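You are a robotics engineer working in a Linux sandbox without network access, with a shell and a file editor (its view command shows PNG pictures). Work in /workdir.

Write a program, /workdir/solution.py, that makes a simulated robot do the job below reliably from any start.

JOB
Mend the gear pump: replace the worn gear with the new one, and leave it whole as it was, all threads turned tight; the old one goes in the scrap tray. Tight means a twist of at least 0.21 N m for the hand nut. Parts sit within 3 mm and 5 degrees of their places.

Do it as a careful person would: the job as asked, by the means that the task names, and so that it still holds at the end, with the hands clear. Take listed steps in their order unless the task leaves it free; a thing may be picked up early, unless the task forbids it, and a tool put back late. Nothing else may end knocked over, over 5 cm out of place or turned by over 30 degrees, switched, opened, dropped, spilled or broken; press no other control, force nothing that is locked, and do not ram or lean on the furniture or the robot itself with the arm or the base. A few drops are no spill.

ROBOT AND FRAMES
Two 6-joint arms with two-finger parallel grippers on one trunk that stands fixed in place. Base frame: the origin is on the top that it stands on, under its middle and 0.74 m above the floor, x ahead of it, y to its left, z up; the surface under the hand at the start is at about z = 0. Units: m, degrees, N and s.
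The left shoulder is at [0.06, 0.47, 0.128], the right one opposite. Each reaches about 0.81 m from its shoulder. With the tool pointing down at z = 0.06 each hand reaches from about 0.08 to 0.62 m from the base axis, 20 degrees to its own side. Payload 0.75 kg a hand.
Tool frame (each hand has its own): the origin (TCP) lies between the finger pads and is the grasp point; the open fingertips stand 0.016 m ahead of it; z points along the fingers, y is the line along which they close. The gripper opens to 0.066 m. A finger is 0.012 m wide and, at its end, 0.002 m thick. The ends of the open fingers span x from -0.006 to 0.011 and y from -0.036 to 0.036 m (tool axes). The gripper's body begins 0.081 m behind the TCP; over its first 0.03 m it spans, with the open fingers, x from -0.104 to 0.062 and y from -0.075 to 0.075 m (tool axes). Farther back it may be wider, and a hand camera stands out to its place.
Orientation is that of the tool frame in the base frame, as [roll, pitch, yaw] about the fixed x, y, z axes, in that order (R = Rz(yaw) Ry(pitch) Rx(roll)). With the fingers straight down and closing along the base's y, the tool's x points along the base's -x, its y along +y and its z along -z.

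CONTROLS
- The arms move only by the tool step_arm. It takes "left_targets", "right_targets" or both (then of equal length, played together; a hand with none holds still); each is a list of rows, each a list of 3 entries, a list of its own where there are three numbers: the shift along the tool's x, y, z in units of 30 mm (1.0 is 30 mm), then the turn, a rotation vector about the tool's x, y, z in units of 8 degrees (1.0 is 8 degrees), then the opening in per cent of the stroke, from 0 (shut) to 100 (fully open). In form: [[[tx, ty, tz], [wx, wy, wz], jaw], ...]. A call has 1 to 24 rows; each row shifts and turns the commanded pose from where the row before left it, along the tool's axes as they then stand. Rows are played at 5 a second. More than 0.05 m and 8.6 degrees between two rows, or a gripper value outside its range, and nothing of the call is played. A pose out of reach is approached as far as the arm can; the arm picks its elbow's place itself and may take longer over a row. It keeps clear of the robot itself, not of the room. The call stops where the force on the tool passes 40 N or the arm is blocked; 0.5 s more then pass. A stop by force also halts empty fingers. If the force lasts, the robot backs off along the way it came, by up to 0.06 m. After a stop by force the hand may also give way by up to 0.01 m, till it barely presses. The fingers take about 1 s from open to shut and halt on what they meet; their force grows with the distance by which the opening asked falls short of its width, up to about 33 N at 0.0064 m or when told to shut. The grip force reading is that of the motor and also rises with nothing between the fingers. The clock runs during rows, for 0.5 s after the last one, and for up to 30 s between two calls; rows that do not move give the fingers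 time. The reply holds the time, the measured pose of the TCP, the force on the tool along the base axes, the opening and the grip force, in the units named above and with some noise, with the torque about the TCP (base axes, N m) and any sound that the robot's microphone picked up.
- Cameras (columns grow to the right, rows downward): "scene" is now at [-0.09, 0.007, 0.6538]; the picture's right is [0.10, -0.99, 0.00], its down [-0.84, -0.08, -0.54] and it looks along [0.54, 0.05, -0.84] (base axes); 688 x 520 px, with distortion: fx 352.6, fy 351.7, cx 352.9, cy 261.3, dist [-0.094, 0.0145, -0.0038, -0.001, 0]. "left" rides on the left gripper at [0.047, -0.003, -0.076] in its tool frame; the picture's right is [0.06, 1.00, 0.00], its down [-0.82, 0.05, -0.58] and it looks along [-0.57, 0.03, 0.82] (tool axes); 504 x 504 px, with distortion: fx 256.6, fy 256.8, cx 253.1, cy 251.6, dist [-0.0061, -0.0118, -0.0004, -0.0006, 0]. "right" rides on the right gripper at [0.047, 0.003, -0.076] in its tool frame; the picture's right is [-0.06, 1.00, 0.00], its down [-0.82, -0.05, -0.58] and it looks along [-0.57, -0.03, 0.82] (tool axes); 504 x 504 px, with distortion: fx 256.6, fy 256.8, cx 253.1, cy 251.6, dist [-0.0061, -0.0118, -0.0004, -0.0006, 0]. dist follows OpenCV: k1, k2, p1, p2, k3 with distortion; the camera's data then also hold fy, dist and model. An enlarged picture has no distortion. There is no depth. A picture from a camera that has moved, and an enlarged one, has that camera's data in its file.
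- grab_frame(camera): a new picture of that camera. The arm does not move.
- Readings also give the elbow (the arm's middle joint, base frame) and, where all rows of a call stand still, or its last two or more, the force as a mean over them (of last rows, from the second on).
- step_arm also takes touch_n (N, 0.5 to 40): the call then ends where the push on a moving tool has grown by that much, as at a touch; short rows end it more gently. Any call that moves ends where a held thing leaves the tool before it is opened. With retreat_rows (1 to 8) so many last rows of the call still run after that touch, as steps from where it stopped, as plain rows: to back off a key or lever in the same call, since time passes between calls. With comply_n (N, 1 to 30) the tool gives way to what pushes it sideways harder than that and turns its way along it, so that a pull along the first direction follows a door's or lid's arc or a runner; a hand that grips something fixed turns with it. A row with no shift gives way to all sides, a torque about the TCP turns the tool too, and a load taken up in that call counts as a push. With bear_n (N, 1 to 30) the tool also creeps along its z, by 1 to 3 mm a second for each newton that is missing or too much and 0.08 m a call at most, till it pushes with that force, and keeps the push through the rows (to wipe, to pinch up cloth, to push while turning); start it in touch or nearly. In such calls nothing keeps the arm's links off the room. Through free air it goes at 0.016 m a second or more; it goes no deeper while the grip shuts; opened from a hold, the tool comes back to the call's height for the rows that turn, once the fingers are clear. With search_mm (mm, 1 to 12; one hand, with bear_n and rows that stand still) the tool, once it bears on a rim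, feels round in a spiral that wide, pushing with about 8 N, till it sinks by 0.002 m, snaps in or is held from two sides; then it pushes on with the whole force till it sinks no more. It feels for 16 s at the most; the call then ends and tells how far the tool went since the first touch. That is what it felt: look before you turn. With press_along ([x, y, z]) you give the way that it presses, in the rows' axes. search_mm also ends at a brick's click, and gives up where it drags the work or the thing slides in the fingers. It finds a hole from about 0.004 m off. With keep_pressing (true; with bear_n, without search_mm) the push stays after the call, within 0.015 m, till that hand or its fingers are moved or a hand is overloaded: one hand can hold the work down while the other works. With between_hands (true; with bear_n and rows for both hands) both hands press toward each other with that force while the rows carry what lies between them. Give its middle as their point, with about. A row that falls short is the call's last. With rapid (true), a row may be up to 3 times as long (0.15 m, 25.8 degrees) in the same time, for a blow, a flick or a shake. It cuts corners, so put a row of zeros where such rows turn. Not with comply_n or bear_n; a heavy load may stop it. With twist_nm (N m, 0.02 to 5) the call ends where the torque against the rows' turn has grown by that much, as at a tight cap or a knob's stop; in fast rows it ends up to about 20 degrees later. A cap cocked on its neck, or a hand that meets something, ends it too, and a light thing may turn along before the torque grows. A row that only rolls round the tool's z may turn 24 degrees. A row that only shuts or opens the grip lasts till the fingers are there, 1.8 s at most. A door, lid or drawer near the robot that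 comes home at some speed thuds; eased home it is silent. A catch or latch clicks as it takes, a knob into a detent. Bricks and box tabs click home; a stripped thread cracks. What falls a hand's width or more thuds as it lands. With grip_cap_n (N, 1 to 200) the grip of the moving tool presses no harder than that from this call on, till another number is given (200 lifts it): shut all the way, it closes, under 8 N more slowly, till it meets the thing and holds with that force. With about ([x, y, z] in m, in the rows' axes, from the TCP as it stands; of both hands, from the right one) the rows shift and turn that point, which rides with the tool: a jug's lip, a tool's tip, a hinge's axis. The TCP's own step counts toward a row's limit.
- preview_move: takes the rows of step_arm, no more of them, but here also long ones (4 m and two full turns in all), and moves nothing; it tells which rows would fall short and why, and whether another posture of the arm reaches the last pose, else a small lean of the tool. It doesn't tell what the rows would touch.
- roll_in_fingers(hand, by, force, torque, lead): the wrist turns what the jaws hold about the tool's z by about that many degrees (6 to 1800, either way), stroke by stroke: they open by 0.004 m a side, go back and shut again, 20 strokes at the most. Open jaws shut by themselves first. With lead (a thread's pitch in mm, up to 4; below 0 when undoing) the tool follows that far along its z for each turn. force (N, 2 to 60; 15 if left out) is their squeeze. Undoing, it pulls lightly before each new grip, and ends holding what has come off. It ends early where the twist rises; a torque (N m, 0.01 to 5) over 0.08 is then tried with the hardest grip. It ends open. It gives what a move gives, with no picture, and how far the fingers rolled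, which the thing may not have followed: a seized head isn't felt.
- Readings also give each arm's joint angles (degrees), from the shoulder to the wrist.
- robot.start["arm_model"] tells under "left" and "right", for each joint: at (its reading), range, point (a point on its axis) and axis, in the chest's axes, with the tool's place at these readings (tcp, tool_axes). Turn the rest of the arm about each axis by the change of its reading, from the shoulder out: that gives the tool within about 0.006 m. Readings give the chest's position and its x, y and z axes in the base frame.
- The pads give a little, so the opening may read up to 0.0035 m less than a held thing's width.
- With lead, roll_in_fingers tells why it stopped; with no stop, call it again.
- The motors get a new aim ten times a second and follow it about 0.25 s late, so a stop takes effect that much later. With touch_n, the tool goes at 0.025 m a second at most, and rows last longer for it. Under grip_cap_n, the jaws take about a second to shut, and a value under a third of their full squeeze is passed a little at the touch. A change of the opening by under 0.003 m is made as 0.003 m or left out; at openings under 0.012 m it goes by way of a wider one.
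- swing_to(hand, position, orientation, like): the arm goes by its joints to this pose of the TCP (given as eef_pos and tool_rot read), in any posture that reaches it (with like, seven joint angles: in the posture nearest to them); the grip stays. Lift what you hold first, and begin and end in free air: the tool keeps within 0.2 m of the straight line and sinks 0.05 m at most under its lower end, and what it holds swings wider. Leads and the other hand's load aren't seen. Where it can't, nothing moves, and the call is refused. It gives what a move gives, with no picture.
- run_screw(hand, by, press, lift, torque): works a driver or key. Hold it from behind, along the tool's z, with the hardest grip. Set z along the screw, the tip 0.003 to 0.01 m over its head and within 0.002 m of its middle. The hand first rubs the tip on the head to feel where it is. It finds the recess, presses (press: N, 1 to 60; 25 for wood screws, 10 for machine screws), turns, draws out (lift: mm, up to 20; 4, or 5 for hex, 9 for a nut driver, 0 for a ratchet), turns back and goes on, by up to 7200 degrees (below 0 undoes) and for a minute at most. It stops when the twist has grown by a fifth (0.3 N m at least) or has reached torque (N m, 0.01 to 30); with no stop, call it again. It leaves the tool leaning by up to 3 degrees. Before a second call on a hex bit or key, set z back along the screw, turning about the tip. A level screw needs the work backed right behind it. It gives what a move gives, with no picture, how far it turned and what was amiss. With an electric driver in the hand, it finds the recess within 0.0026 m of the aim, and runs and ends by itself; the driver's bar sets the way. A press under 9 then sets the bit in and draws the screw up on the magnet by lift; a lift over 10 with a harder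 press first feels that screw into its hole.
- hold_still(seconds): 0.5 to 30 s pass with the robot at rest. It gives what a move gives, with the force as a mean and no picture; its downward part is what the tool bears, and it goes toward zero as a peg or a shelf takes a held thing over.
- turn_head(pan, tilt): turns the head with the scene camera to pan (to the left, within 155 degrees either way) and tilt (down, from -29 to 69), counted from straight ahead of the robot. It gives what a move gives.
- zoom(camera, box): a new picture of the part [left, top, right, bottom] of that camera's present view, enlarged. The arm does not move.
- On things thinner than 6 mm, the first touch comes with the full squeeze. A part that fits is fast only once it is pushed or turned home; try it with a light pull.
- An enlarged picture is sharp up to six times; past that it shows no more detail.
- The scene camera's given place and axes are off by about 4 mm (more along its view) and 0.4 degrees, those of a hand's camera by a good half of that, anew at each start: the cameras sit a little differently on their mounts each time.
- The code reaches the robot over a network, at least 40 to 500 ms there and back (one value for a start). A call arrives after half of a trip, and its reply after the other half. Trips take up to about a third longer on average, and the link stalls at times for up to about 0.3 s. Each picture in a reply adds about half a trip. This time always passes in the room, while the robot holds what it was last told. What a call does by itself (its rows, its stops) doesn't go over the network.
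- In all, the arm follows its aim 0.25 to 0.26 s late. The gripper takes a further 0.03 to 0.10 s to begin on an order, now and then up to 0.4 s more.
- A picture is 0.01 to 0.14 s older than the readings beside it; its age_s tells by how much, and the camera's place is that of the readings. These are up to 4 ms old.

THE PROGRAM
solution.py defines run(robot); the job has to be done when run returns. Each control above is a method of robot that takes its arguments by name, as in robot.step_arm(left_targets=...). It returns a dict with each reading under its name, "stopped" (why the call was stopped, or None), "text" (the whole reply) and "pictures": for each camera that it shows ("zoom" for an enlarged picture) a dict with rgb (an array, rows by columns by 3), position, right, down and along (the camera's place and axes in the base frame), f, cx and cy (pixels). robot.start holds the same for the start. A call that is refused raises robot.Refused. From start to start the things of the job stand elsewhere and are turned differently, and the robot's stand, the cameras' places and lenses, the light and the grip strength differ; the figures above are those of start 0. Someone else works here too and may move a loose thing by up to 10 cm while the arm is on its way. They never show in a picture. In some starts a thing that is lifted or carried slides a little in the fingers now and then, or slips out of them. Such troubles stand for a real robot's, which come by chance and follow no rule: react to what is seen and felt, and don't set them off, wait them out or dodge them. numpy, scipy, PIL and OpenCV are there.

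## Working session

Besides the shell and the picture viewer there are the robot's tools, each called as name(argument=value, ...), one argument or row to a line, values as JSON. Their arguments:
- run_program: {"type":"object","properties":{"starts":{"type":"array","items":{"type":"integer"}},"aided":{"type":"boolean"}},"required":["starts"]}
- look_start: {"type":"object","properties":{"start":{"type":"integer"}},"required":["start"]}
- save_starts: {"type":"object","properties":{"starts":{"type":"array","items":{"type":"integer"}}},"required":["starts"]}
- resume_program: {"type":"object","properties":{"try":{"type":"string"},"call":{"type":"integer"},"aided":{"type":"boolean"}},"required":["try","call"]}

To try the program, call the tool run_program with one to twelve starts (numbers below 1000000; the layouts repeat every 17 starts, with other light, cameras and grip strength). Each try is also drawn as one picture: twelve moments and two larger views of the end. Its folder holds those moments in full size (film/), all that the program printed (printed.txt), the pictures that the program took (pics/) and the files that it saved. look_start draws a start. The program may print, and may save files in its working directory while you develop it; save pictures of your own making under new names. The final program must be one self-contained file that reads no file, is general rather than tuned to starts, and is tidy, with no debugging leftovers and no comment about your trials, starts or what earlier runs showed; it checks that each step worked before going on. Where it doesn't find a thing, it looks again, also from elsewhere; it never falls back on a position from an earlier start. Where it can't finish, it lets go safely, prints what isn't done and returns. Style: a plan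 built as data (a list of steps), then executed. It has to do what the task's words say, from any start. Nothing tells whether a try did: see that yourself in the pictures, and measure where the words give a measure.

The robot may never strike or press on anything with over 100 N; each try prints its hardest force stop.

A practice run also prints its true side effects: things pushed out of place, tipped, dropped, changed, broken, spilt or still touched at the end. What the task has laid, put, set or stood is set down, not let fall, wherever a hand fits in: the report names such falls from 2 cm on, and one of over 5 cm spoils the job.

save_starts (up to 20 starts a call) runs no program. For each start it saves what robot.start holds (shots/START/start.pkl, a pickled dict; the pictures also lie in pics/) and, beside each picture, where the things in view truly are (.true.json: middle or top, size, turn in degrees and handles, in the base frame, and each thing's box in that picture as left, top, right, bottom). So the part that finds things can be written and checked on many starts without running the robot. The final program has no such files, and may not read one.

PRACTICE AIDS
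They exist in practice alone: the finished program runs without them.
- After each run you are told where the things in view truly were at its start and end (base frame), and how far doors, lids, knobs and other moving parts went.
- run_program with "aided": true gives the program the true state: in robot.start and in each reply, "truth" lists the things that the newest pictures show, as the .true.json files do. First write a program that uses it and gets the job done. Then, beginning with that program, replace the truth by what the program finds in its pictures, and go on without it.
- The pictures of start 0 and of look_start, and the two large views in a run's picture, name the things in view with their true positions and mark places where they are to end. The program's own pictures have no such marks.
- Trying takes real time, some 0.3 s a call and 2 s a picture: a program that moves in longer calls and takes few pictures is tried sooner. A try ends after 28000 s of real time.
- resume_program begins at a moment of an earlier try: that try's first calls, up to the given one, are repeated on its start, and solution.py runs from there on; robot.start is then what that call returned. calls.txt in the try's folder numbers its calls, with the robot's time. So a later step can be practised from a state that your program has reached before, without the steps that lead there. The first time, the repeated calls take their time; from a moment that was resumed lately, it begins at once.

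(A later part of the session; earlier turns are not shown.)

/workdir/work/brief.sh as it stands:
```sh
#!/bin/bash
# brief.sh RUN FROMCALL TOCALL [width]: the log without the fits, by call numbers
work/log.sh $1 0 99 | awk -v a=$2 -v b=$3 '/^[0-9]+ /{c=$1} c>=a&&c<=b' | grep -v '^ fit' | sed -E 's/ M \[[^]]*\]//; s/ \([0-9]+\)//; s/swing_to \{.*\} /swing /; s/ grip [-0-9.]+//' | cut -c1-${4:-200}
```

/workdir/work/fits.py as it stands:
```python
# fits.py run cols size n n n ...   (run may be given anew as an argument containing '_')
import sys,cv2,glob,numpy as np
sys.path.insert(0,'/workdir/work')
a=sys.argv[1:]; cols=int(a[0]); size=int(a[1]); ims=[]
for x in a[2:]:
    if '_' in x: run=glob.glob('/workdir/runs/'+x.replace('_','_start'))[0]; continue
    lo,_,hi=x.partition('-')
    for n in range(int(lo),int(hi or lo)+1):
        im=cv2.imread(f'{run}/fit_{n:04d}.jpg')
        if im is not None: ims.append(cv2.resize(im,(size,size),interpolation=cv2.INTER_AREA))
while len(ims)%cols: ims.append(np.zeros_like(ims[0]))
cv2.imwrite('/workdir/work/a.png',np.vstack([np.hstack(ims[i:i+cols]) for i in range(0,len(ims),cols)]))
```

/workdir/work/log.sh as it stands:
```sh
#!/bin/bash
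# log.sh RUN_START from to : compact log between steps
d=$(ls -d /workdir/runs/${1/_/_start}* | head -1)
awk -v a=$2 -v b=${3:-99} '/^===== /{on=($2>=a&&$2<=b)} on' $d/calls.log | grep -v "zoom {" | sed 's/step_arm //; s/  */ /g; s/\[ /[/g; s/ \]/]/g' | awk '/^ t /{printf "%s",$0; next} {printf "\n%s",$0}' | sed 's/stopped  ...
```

run_program(
  starts=[33,34,35,36,37,38,39,40,41,42,43,44],
  aided=true,
)

```text
start 33: the program ran to its end; ended at 784 s after 456 calls; force stops 0; side effects: none; picture: runs/025_start33/film.png
truly, at the start (base frame, m): new gear middle [0.113, 0.351, 0.025], turned -113.0 degrees; wear plate middle [0.26, 0.272, 0.052], turned -90.0 degrees; bearing plate middle [0.26, 0.272, 0.061], turned -90.0 degrees; pump cover middle [0.26, 0.272, 0.077], turned -90.0 degrees; hand nut middle [0.26, 0.318, 0.084], turned -90.0 degrees; hand nut middle [0.26, 0.226, 0.084], turned -90.0 degrees; scrap tray top [0.303, 0.109, 0.004], turned 173.0 degrees; leaflet middle [0.552, 0.323, 0.133], turned -71.0 degrees; stirrer gland middle [0.262, -0.669, 0.077], turned -90.0 degrees; stem thermometer middle [0.2, -0.669, 0.049], turned -90.0 degrees; leaflet middle [0.539, -0.308, 0.133], turned -90.0 degrees; scrap tray middle [0.303, 0.109, 0.018], turned 173.0 degrees
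truly, at the end (base frame, m): wear plate middle [0.261, 0.272, 0.052], turned -90.0 degrees; bearing plate middle [0.261, 0.272, 0.061], turned -90.0 degrees; pump cover middle [0.261, 0.271, 0.077], turned -90.0 degrees; hand nut middle [0.26, 0.318, 0.084], turned -170.0 degrees; hand nut middle [0.26, 0.226, 0.084], turned 6.0 degrees; worn gear middle [0.303, 0.111, 0.029], turned -86.0 degrees; scrap tray top [0.303, 0.109, 0.004], turned 173.0 degrees; scrap tray middle [0.303, 0.109, 0.018], turned 173.0 degrees; centring ring middle [0.298, -0.052, 0.007], turned -90.0 degrees; centring ring middle [0.37, -0.052, 0.007], turned -90.0 degrees; centring ring middle [0.226, -0.052, 0.007], turned -90.0 degrees; vent plug middle [0.315, -0.118, 0.024], turned -90.0 degrees; stirrer gland middle [0.262, -0.669, 0.077], turned -90.0 degrees; hose nozzle middle [0.24, -0.122, 0.024], turned -90.0 degrees; vacuum sensor middle [0.39, -0.122, 0.026], turned -90.0 degrees; stem thermometer middle [0.2, -0.669, 0.049], turned -90.0 degrees
ckpts 1@12 2@50 3@87 4@108 5@129 6@152 7@159 8@183 9@210 10@239 11@266 12@294 13@359 14@424 15@448 16@453 17@456 real 2271

start 34: the program ran to its end; ended at 725 s after 450 calls; force stops 1, the hardest at 40 N; side effects: none; picture: runs/025_start34/film.png
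truly, at the start (base frame, m): new gear middle [0.191, 0.278, 0.025], turned -36.0 degrees; wear plate middle [0.26, 0.272, 0.052], turned -90.0 degrees; bearing plate middle [0.26, 0.272, 0.061], turned -90.0 degrees; pump cover middle [0.26, 0.272, 0.077], turned -90.0 degrees; hand nut middle [0.26, 0.318, 0.084], turned -90.0 degrees; hand nut middle [0.26, 0.226, 0.084], turned -90.0 degrees; scrap tray top [0.206, 0.076, 0.004], turned -100.0 degrees; stirrer gland middle [0.262, -0.669, 0.077], turned -90.0 degrees; stem thermometer middle [0.2, -0.669, 0.049], turned -90.0 degrees; leaflet middle [0.556, 0.26, 0.133], turned -84.0 degrees; leaflet middle [0.539, -0.308, 0.133], turned -90.0 degrees; paddle stirrer middle [0.475, -0.765, 0.09], turned -90.0 degrees
truly, at the end (base frame, m): new gear middle [0.26, 0.257, 0.04], turned 36.0 degrees; wear plate middle [0.26, 0.272, 0.052], turned -90.0 degrees; bearing plate middle [0.26, 0.272, 0.061], turned -90.0 degrees; pump cover middle [0.259, 0.273, 0.076], turned -90.0 degrees; hand nut middle [0.26, 0.318, 0.083], turned -171.0 degrees; hand nut middle [0.26, 0.226, 0.083], turned -3.0 degrees; worn gear middle [0.205, 0.078, 0.029], turned -86.0 degrees; scrap tray top [0.206, 0.076, 0.004], turned -100.0 degrees; scrap tray middle [0.206, 0.076, 0.018], turned -100.0 degrees; centring ring middle [0.226, -0.052, 0.007], turned -90.0 degrees; centring ring middle [0.298, -0.052, 0.007], turned -90.0 degrees; hose nozzle middle [0.24, -0.122, 0.024], turned -90.0 degrees; vent plug middle [0.315, -0.118, 0.024], turned -90.0 degrees; centring ring middle [0.37, -0.052, 0.007], turned -90.0 degrees; stirrer gland middle [0.262, -0.669, 0.077], turned -90.0 degrees; stem thermometer middle [0.2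, -0.669, 0.049], turned -90.0 degrees
screw on the right nut: stopped in row 14 (left hand): the force on the tool passed its limit at 40 N (the readings are from after the stop); the commanded pose is now the measured one
ckpts 1@12 2@49 3@87 4@108 5@129 6@150 7@156 8@180 9@205 10@231 11@256 12@281 13@344 14@421 15@442 16@447 17@450 real 2123

start 35: the program ran to its end; ended at 925 s after 494 calls; force stops 0; side effects: none; picture: runs/025_start35/film.png
truly, at the start (base frame, m): new gear middle [0.371, 0.276, 0.025], turned -87.0 degrees; wear plate middle [0.26, 0.272, 0.052], turned -90.0 degrees; bearing plate middle [0.26, 0.272, 0.061], turned -90.0 degrees; pump cover middle [0.26, 0.272, 0.077], turned -90.0 degrees; hand nut middle [0.26, 0.318, 0.084], turned -90.0 degrees; hand nut middle [0.26, 0.226, 0.084], turned -90.0 degrees; scrap tray top [0.163, 0.066, 0.004], turned -101.0 degrees; stirrer gland middle [0.262, -0.669, 0.077], turned -90.0 degrees; stem thermometer middle [0.2, -0.669, 0.049], turned -90.0 degrees; leaflet middle [0.539, -0.308, 0.133], turned -90.0 degrees; leaflet middle [0.548, 0.195, 0.133], turned -102.0 degrees
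truly, at the end (base frame, m): new gear middle [0.26, 0.257, 0.04], turned -108.0 degrees; wear plate middle [0.259, 0.272, 0.052], turned -90.0 degrees; bearing plate middle [0.259, 0.272, 0.061], turned -90.0 degrees; pump cover middle [0.261, 0.272, 0.077], turned -90.0 degrees; hand nut middle [0.26, 0.318, 0.084], turned 176.0 degrees; hand nut middle [0.26, 0.226, 0.084], turned 11.0 degrees; worn gear middle [0.163, 0.068, 0.029], turned -86.0 degrees; scrap tray top [0.163, 0.066, 0.004], turned -101.0 degrees; scrap tray middle [0.163, 0.066, 0.018], turned -101.0 degrees; centring ring middle [0.226, -0.052, 0.007], turned -90.0 degrees; centring ring middle [0.298, -0.052, 0.007], turned -90.0 degrees; hose nozzle middle [0.24, -0.122, 0.024], turned -90.0 degrees; stirrer gland middle [0.262, -0.669, 0.077], turned -90.0 degrees; vent plug middle [0.315, -0.118, 0.024], turned -90.0 degrees; stem thermometer middle [0.2, -0.669, 0.049], turned -90.0 degrees; centring ring middle [0.37, -0.052, 0.007], turned -90.0 degrees
put in the new gear: the fingers hold nothing
put in the new gear: stopped in row 1 (left hand): the held thing left the tool; the commanded pose is now the measured one
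put back the wear plate: stopped in row 7 (left hand): the held thing left the tool; the commanded pose is now the measured one
put back the cover: stopped in row 5 (left hand): the held thing left the tool; the commanded pose is now the measured one
ckpts 1@12 2@53 3@95 4@116 5@139 6@160 7@166 8@190 9@231 10@267 11@297 12@333 13@398 14@467 15@486 16@491 17@494 real 2586

start 36: the program ran to its end; ended at 778 s after 490 calls; force stops 0; side effects: none; picture: runs/025_start36/film.png
truly, at the start (base frame, m): new gear middle [0.375, 0.333, 0.025], turned 86.0 degrees; wear plate middle [0.26, 0.222, 0.052], turned -90.0 degrees; bearing plate middle [0.26, 0.222, 0.061], turned -90.0 degrees; pump cover middle [0.26, 0.222, 0.077], turned -90.0 degrees; hand nut middle [0.26, 0.268, 0.084], turned -90.0 degrees; hand nut middle [0.26, 0.176, 0.084], turned -90.0 degrees; scrap tray top [0.232, 0.017, 0.004], turned -76.0 degrees; leaflet middle [0.539, -0.358, 0.133], turned -90.0 degrees; stirrer gland middle [0.262, -0.719, 0.077], turned -90.0 degrees; stem thermometer middle [0.2, -0.719, 0.049], turned -90.0 degrees; leaflet middle [0.566, 0.221, 0.133], turned -97.0 degrees; vent plug middle [0.315, -0.168, 0.024], turned -90.0 degrees; hose nozzle middle [0.24, -0.172, 0.024], turned -90.0 degrees; vacuum sensor middle [0.39, -0.172, 0.026], turned -90.0 degrees
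truly, at the end (base frame, m): new gear middle [0.26, 0.207, 0.04], turned 108.0 degrees; wear plate middle [0.26, 0.222, 0.052], turned -90.0 degrees; bearing plate middle [0.259, 0.222, 0.061], turned -90.0 degrees; pump cover middle [0.26, 0.222, 0.077], turned -90.0 degrees; hand nut middle [0.26, 0.268, 0.084], turned -168.0 degrees; hand nut middle [0.26, 0.176, 0.084], turned 28.0 degrees; worn gear middle [0.231, 0.018, 0.029], turned -87.0 degrees; scrap tray top [0.232, 0.017, 0.004], turned -76.0 degrees; scrap tray middle [0.232, 0.017, 0.018], turned -76.0 degrees; centring ring middle [0.226, -0.102, 0.007], turned -90.0 degrees; centring ring middle [0.298, -0.102, 0.007], turned -90.0 degrees; hose nozzle middle [0.24, -0.172, 0.024], turned -90.0 degrees; centring ring middle [0.37, -0.102, 0.007], turned -90.0 degrees; vent plug middle [0.315, -0.168, 0.024], turned -90.0 degrees; vacuum sensor middle [0.39, -0.172, 0.026], turned -90.0 degrees; stirrer gland middle [0.262, -0.719, 0.077], turned -90.0 degrees
screw on the left nut: the fingers did not close on the nut
ckpts 1@12 2@50 3@93 4@115 5@137 6@159 7@165 8@189 9@221 10@248 11@278 12@305 13@394 14@464 15@482 16@487 17@490 real 2188

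start 37: the program ran to its end; ended at 688 s after 457 calls; force stops 0; side effects: none; picture: runs/025_start37/film.png
truly, at the start (base frame, m): new gear middle [0.355, 0.317, 0.025], turned 89.0 degrees; wear plate middle [0.26, 0.272, 0.052], turned -90.0 degrees; bearing plate middle [0.26, 0.272, 0.061], turned -90.0 degrees; pump cover middle [0.26, 0.272, 0.077], turned -90.0 degrees; hand nut middle [0.26, 0.318, 0.084], turned -90.0 degrees; hand nut middle [0.26, 0.226, 0.084], turned -90.0 degrees; scrap tray top [0.357, 0.085, 0.004], turned -101.0 degrees; leaflet middle [0.556, 0.274, 0.133], turned -93.0 degrees; stirrer gland middle [0.262, -0.669, 0.077], turned -90.0 degrees; stem thermometer middle [0.2, -0.669, 0.049], turned -90.0 degrees; thermometer pocket middle [0.138, -0.669, 0.05], turned -90.0 degrees; leaflet middle [0.539, -0.308, 0.133], turned -90.0 degrees; scrap tray middle [0.357, 0.085, 0.018], turned -101.0 degrees; paddle stirrer middle [0.475, -0.765, 0.09], turned -90.0 degrees
truly, at the end (base frame, m): new gear middle [0.26, 0.256, 0.04], turned 108.0 degrees; wear plate middle [0.26, 0.272, 0.052], turned -90.0 degrees; bearing plate middle [0.26, 0.272, 0.061], turned -90.0 degrees; pump cover middle [0.26, 0.272, 0.077], turned -90.0 degrees; hand nut middle [0.26, 0.318, 0.084], turned 92.0 degrees; hand nut middle [0.26, 0.226, 0.084], turned -47.0 degrees; worn gear middle [0.356, 0.084, 0.029], turned -87.0 degrees; scrap tray top [0.357, 0.085, 0.004], turned -101.0 degrees; scrap tray middle [0.357, 0.085, 0.018], turned -101.0 degrees; centring ring middle [0.37, -0.052, 0.007], turned -90.0 degrees; centring ring middle [0.298, -0.052, 0.007], turned -90.0 degrees; vacuum sensor middle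 [0.39, -0.122, 0.026], turned -90.0 degrees; vent plug middle [0.315, -0.118, 0.024], turned -90.0 degrees; centring ring middle [0.226, -0.052, 0.007], turned -90.0 degrees; leaflet middle [0.556, 0.274, 0.133], turned -93.0 degrees; stirrer gland middle [0.262, -0.669, 0.077], turned -90.0 degrees
ckpts 1@12 2@53 3@95 4@116 5@137 6@158 7@164 8@188 9@214 10@238 11@267 12@294 13@363 14@430 15@449 16@454 17@457 real 1887

start 38: the program ran to its end; ended at 1136 s after 638 calls; force stops 0; side effects: none; picture: runs/025_start38/film.png
truly, at the start (base frame, m): new gear middle [0.326, 0.478, 0.025], turned 168.0 degrees; wear plate middle [0.26, 0.322, 0.052], turned -90.0 degrees; bearing plate middle [0.26, 0.322, 0.061], turned -90.0 degrees; pump cover middle [0.26, 0.322, 0.077], turned -90.0 degrees; hand nut middle [0.26, 0.368, 0.084], turned -90.0 degrees; hand nut middle [0.26, 0.276, 0.084], turned -90.0 degrees; scrap tray top [0.222, 0.119, 0.004], turned -58.0 degrees; stirrer gland middle [0.262, -0.619, 0.077], turned -90.0 degrees; stem thermometer middle [0.2, -0.619, 0.049], turned -90.0 degrees; leaflet middle [0.564, 0.203, 0.133], turned -85.0 degrees; scrap tray middle [0.222, 0.119, 0.018], turned -58.0 degrees; leaflet middle [0.539, -0.258, 0.133], turned -90.0 degrees; head plate middle [0.152, -0.745, 0.022], turned 90.0 degrees
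truly, at the end (base frame, m): new gear middle [0.26, 0.306, 0.04], turned -180.0 degrees; wear plate middle [0.26, 0.322, 0.052], turned -90.0 degrees; bearing plate middle [0.261, 0.322, 0.061], turned -90.0 degrees; pump cover middle [0.261, 0.322, 0.077], turned -90.0 degrees; hand nut middle [0.26, 0.368, 0.084], turned 175.0 degrees; hand nut middle [0.26, 0.276, 0.084], turned 10.0 degrees; worn gear middle [0.222, 0.12, 0.029], turned -87.0 degrees; scrap tray top [0.222, 0.119, 0.004], turned -58.0 degrees; scrap tray middle [0.222, 0.119, 0.018], turned -58.0 degrees; centring ring middle [0.226, -0.002, 0.007], turned -90.0 degrees; centring ring middle [0.298, -0.002, 0.007], turned -90.0 degrees; stirrer gland middle [0.262, -0.619, 0.077], turned -90.0 degrees; hose nozzle middle [0.24, -0.072, 0.024], turned -90.0 degrees; stem thermometer middle [0.2, -0.619, 0.049], turned -90.0 degrees; vent plug middle [0.315, -0.068, 0.024], turned -90.0 degrees; centring ring middle [0.37, -0.002, 0.007], turned -90.0 degrees
put in the new gear: a part does not go in
put in the new gear: a part does not go in
screw on the right nut: the fingers did not close on the nut
ckpts 1@12 2@52 3@91 4@112 5@137 6@159 7@165 8@189 9@371 10@400 11@427 12@456 13@525 14@611 15@630 16@635 17@638 real 3283

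start 39: the program ran to its end; ended at 846 s after 483 calls; force stops 0; side effects: none; picture: runs/025_start39/film.png
truly, at the start (base frame, m): new gear middle [0.323, 0.23, 0.025], turned 57.0 degrees; wear plate middle [0.26, 0.272, 0.052], turned -90.0 degrees; bearing plate middle [0.26, 0.272, 0.061], turned -90.0 degrees; pump cover middle [0.26, 0.272, 0.077], turned -90.0 degrees; hand nut middle [0.26, 0.318, 0.084], turned -90.0 degrees; hand nut middle [0.26, 0.226, 0.084], turned -90.0 degrees; scrap tray top [0.239, 0.055, 0.004], turned -83.0 degrees; stirrer gland middle [0.262, -0.669, 0.077], turned -90.0 degrees; stem thermometer middle [0.2, -0.669, 0.049], turned -90.0 degrees; leaflet middle [0.539, -0.308, 0.133], turned -90.0 degrees; leaflet middle [0.536, 0.34, 0.133], turned -91.0 degrees
truly, at the end (base frame, m): new gear middle [0.26, 0.257, 0.04], turned 36.0 degrees; wear plate middle [0.26, 0.273, 0.052], turned -90.0 degrees; bearing plate middle [0.26, 0.273, 0.061], turned -90.0 degrees; pump cover middle [0.26, 0.272, 0.077], turned -90.0 degrees; hand nut middle [0.26, 0.318, 0.084], turned -174.0 degrees; hand nut middle [0.26, 0.226, 0.084], turned 26.0 degrees; worn gear middle [0.239, 0.055, 0.029], turned -86.0 degrees; scrap tray top [0.239, 0.055, 0.004], turned -83.0 degrees; scrap tray middle [0.239, 0.055, 0.018], turned -83.0 degrees; centring ring middle [0.226, -0.052, 0.007], turned -90.0 degrees; centring ring middle [0.298, -0.052, 0.007], turned -90.0 degrees; hose nozzle middle [0.24, -0.122, 0.024], turned -90.0 degrees; vent plug middle [0.315, -0.118, 0.024], turned -90.0 degrees; centring ring middle [0.37, -0.052, 0.007], turned -90.0 degrees; vacuum sensor middle [0.39,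 -0.122, 0.026], turned -90.0 degrees; stirrer gland middle [0.262, -0.669, 0.077], turned -90.0 degrees
put back the cover: a part is no longer where it was
ckpts 1@12 2@50 3@89 4@111 5@133 6@156 7@162 8@188 9@215 10@244 11@274 12@313 13@384 14@450 15@475 16@480 17@483 real 2342

start 40: the program ran to its end; ended at 711 s after 465 calls; force stops 0; side effects: none; picture: runs/025_start40/film.png
truly, at the start (base frame, m): new gear middle [0.346, 0.195, 0.025], turned -98.0 degrees; wear plate middle [0.26, 0.272, 0.052], turned -90.0 degrees; bearing plate middle [0.26, 0.272, 0.061], turned -90.0 degrees; pump cover middle [0.26, 0.272, 0.077], turned -90.0 degrees; hand nut middle [0.26, 0.318, 0.084], turned -90.0 degrees; hand nut middle [0.26, 0.226, 0.084], turned -90.0 degrees; scrap tray top [0.217, 0.099, 0.004], turned -107.0 degrees; stirrer gland middle [0.262, -0.669, 0.077], turned -90.0 degrees; stem thermometer middle [0.2, -0.669, 0.049], turned -90.0 degrees; leaflet middle [0.539, -0.308, 0.133], turned -90.0 degrees; leaflet middle [0.496, 0.29, 0.133], turned -91.0 degrees
truly, at the end (base frame, m): new gear middle [0.26, 0.257, 0.04], turned 0.0 degrees; wear plate middle [0.26, 0.272, 0.052], turned -90.0 degrees; bearing plate middle [0.26, 0.272, 0.061], turned -90.0 degrees; pump cover middle [0.26, 0.272, 0.077], turned -90.0 degrees; hand nut middle [0.26, 0.318, 0.084], turned -167.0 degrees; hand nut middle [0.26, 0.226, 0.084], turned 17.0 degrees; worn gear middle [0.216, 0.101, 0.029], turned -87.0 degrees; scrap tray top [0.217, 0.099, 0.004], turned -107.0 degrees; scrap tray middle [0.217, 0.099, 0.018], turned -107.0 degrees; centring ring middle [0.226, -0.052, 0.007], turned -90.0 degrees; centring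 ring middle [0.298, -0.052, 0.007], turned -90.0 degrees; hose nozzle middle [0.24, -0.122, 0.024], turned -90.0 degrees; centring ring middle [0.37, -0.052, 0.007], turned -90.0 degrees; vent plug middle [0.315, -0.118, 0.024], turned -90.0 degrees; stirrer gland middle [0.262, -0.669, 0.077], turned -90.0 degrees; stem thermometer middle [0.2, -0.669, 0.049], turned -90.0 degrees
ckpts 1@12 2@50 3@93 4@115 5@137 6@161 7@167 8@191 9@223 10@254 11@283 12@311 13@375 14@439 15@457 16@462 17@465 real 2005

start 41: the program ran to its end; ended at 485 s after 249 calls; force stops 0; side effects: none; picture: runs/025_start41/film.png
truly, at the start (base frame, m): new gear middle [0.187, 0.378, 0.025], turned -165.0 degrees; wear plate middle [0.26, 0.272, 0.052], turned -90.0 degrees; bearing plate middle [0.26, 0.272, 0.061], turned -90.0 degrees; pump cover middle [0.26, 0.272, 0.077], turned -90.0 degrees; hand nut middle [0.26, 0.318, 0.084], turned -90.0 degrees; hand nut middle [0.26, 0.226, 0.084], turned -90.0 degrees; scrap tray top [0.155, 0.102, 0.004], turned -121.0 degrees; stirrer gland middle [0.262, -0.669, 0.077], turned -90.0 degrees; stem thermometer middle [0.2, -0.669, 0.049], turned -90.0 degrees; leaflet middle [0.539, -0.308, 0.133], turned -90.0 degrees; leaflet middle [0.578, 0.197, 0.133], turned -78.0 degrees; paddle stirrer middle [0.475, -0.765, 0.09], turned -90.0 degrees; scrap tray middle [0.155, 0.102, 0.018], turned -121.0 degrees
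truly, at the end (base frame, m): drive gear middle [0.26, 0.288, 0.04], turned -89.0 degrees; new gear middle [0.187, 0.378, 0.025], turned -165.0 degrees; wear plate middle [0.051, 0.259, 0.004], turned -119.0 degrees; bearing plate middle [0.364, 0.15, 0.005], turned -89.0 degrees; pump cover middle [0.146, 0.273, 0.011], turned -89.0 degrees; hand nut middle [0.083, 0.195, 0.009], turned -167.0 degrees; hand nut middle [0.273, 0.169, 0.009], turned -161.0 degrees; worn gear middle [0.26, 0.258, 0.053], turned -66.0 degrees; scrap tray top [0.155, 0.102, 0.004], turned -121.0 degrees; stirrer gland middle [0.262, -0.669, 0.077], turned -90.0 degrees; stem thermometer middle [0.2, -0.669, 0.049], turned -90.0 degrees; thermometer pocket middle [0.138, -0.669, 0.05], turned -90.0 degrees; leaflet middle [0.539, -0.308, 0.133], turned -90.0 degrees; scrap tray middle [0.155, 0.102, 0.018], turned -121.0 degrees; leaflet middle [0.578, 0.197, 0.133], turned -78.0 degrees; paddle stirrer middle [0.475, -0.765, 0.09], turned -90.0 degrees
put the worn gear in the scrap tray: stopped in row 9 (left hand): the held thing left the tool; the commanded pose is now the measured one
put the worn gear in the scrap tray: a part is nowhere to be seen
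put the worn gear in the scrap tray: a part is nowhere to be seen
step 7 put the worn gear in the scrap tray FAILED call 249 t 484.8 real 1361
ckpts 1@12 2@50 3@94 4@115 5@138 6@161 7@167 real 1361

start 42: the program ran to its end; ended at 452 s after 239 calls; force stops 0; side effects: pump idler is still touched; picture: runs/025_start42/film.png
truly, at the start (base frame, m): new gear middle [0.369, 0.367, 0.025], turned -126.0 degrees; wear plate middle [0.26, 0.272, 0.052], turned -90.0 degrees; bearing plate middle [0.26, 0.272, 0.061], turned -90.0 degrees; pump cover middle [0.26, 0.272, 0.077], turned -90.0 degrees; hand nut middle [0.26, 0.318, 0.084], turned -90.0 degrees; hand nut middle [0.26, 0.226, 0.084], turned -90.0 degrees; scrap tray top [0.174, 0.094, 0.004], turned -63.0 degrees; stirrer gland middle [0.262, -0.669, 0.077], turned -90.0 degrees; stem thermometer middle [0.2, -0.669, 0.049], turned -90.0 degrees; leaflet middle [0.539, -0.308, 0.133], turned -90.0 degrees; leaflet middle [0.574, 0.209, 0.133], turned -99.0 degrees
truly, at the end (base frame, m): drive gear middle [0.26, 0.287, 0.04], turned -90.0 degrees; new gear middle [0.26, 0.256, 0.04], turned -144.0 degrees; wear plate middle [0.052, 0.188, 0.004], turned -91.0 degrees; bearing plate middle [0.366, 0.145, 0.005], turned -90.0 degrees; pump cover middle [0.139, 0.275, 0.011], turned -90.0 degrees; hand nut middle [0.281, 0.156, 0.009], turned -168.0 degrees; hand nut middle [0.137, 0.186, 0.009], turned 7.0 degrees; worn gear middle [0.176, 0.097, 0.029], turned -87.0 degrees; scrap tray top [0.174, 0.094, 0.004], turned -63.0 degrees; scrap tray middle [0.174, 0.094, 0.018], turned -63.0 degrees; leaflet middle [0.574, 0.209, 0.133], turned -99.0 degrees; centring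 ring middle [0.226, -0.052, 0.007], turned -90.0 degrees; centring ring middle [0.298, -0.052, 0.007], turned -90.0 degrees; stirrer gland middle [0.262, -0.669, 0.077], turned -90.0 degrees; centring ring middle [0.37, -0.052, 0.007], turned -90.0 degrees; stem thermometer middle [0.2, -0.669, 0.049], turned -90.0 degrees
put in the new gear: the held part is not where it should be
put in the new gear: the held part is not where it should be
put in the new gear: the held part is not where it should be
step 8 put in the new gear FAILED call 239 t 450.0 real 1187
ckpts 1@12 2@49 3@89 4@110 5@131 6@152 7@158 8@184 real 1187

start 43: the program ran to its end; ended at 779 s after 456 calls; force stops 0; side effects: none; picture: runs/025_start43/film.png
truly, at the start (base frame, m): new gear middle [0.303, 0.414, 0.025], turned 166.0 degrees; wear plate middle [0.26, 0.272, 0.052], turned -90.0 degrees; bearing plate middle [0.26, 0.272, 0.061], turned -90.0 degrees; pump cover middle [0.26, 0.272, 0.077], turned -90.0 degrees; hand nut middle [0.26, 0.318, 0.084], turned -90.0 degrees; hand nut middle [0.26, 0.226, 0.084], turned -90.0 degrees; scrap tray top [0.214, 0.071, 0.004], turned -124.0 degrees; stirrer gland middle [0.262, -0.669, 0.077], turned -90.0 degrees; leaflet middle [0.524, 0.283, 0.133], turned -89.0 degrees; stem thermometer middle [0.2, -0.669, 0.049], turned -90.0 degrees; leaflet middle [0.539, -0.308, 0.133], turned -90.0 degrees; scrap tray middle [0.214, 0.071, 0.018], turned -124.0 degrees
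truly, at the end (base frame, m): new gear middle [0.26, 0.257, 0.04], turned -144.0 degrees; wear plate middle [0.261, 0.272, 0.052], turned -90.0 degrees; bearing plate middle [0.26, 0.273, 0.061], turned -90.0 degrees; pump cover middle [0.26, 0.272, 0.077], turned -90.0 degrees; hand nut middle [0.26, 0.318, 0.084], turned -172.0 degrees; hand nut middle [0.26, 0.226, 0.084], turned 41.0 degrees; worn gear middle [0.213, 0.074, 0.029], turned -87.0 degrees; scrap tray top [0.214, 0.071, 0.004], turned -124.0 degrees; scrap tray middle [0.214, 0.071, 0.018], turned -124.0 degrees; centring ring middle [0.226, -0.052, 0.007], turned -90.0 degrees; centring ring middle [0.298, -0.052, 0.007], turned -90.0 degrees; hose nozzle middle [0.24, -0.122, 0.024], turned -90.0 degrees; vent plug middle [0.315, -0.118, 0.024], turned -90.0 degrees; centring ring middle [0.37, -0.052, 0.007], turned -90.0 degrees; stirrer gland middle [0.262, -0.669, 0.077], turned -90.0 degrees; stem thermometer middle [0.2, -0.669, 0.049], turned -90.0 degrees
put back the bearing plate: a part is no longer where it was
ckpts 1@12 2@50 3@86 4@107 5@129 6@150 7@157 8@181 9@211 10@236 11@275 12@300 13@364 14@426 15@448 16@453 17@456 real 2132

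start 44: the program ran to its end; ended at 706 s after 477 calls; force stops 0; side effects: none; picture: runs/025_start44/film.png
truly, at the start (base frame, m): new gear middle [0.207, 0.463, 0.025], turned 67.0 degrees; wear plate middle [0.26, 0.272, 0.052], turned -90.0 degrees; bearing plate middle [0.26, 0.272, 0.061], turned -90.0 degrees; pump cover middle [0.26, 0.272, 0.077], turned -90.0 degrees; hand nut middle [0.26, 0.318, 0.084], turned -90.0 degrees; hand nut middle [0.26, 0.226, 0.084], turned -90.0 degrees; scrap tray top [0.178, 0.065, 0.004], turned -76.0 degrees; stirrer gland middle [0.262, -0.669, 0.077], turned -90.0 degrees; stem thermometer middle [0.2, -0.669, 0.049], turned -90.0 degrees; leaflet middle [0.539, -0.308, 0.133], turned -90.0 degrees; leaflet middle [0.561, 0.157, 0.133], turned -108.0 degrees
truly, at the end (base frame, m): new gear middle [0.26, 0.257, 0.04], turned -36.0 degrees; wear plate middle [0.26, 0.272, 0.052], turned -90.0 degrees; bearing plate middle [0.26, 0.272, 0.061], turned -90.0 degrees; pump cover middle [0.26, 0.272, 0.077], turned -90.0 degrees; hand nut middle [0.26, 0.318, 0.084], turned 179.0 degrees; hand nut middle [0.26, 0.226, 0.084], turned 22.0 degrees; worn gear middle [0.178, 0.065, 0.029], turned -87.0 degrees; scrap tray top [0.178, 0.065, 0.004], turned -76.0 degrees; scrap tray middle [0.178, 0.065, 0.018], turned -76.0 degrees; centring ring middle [0.226, -0.052, 0.007], turned -90.0 degrees; centring ring middle [0.298, -0.052, 0.007], turned -90.0 degrees; hose nozzle middle [0.24, -0.122, 0.024], turned -90.0 degrees; vent plug middle [0.315, -0.118, 0.024], turned -90.0 degrees; stirrer gland middle [0.262, -0.669, 0.077], turned -90.0 degrees; centring ring middle [0.37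, -0.052, 0.007], turned -90.0 degrees; stem thermometer middle [0.2, -0.669, 0.049], turned -90.0 degrees
put back the wear plate: a part is no longer where it was
ckpts 1@12 2@51 3@94 4@116 5@139 6@160 7@166 8@190 9@216 10@254 11@285 12@317 13@383 14@451 15@469 16@474 17@477 real 1959
```

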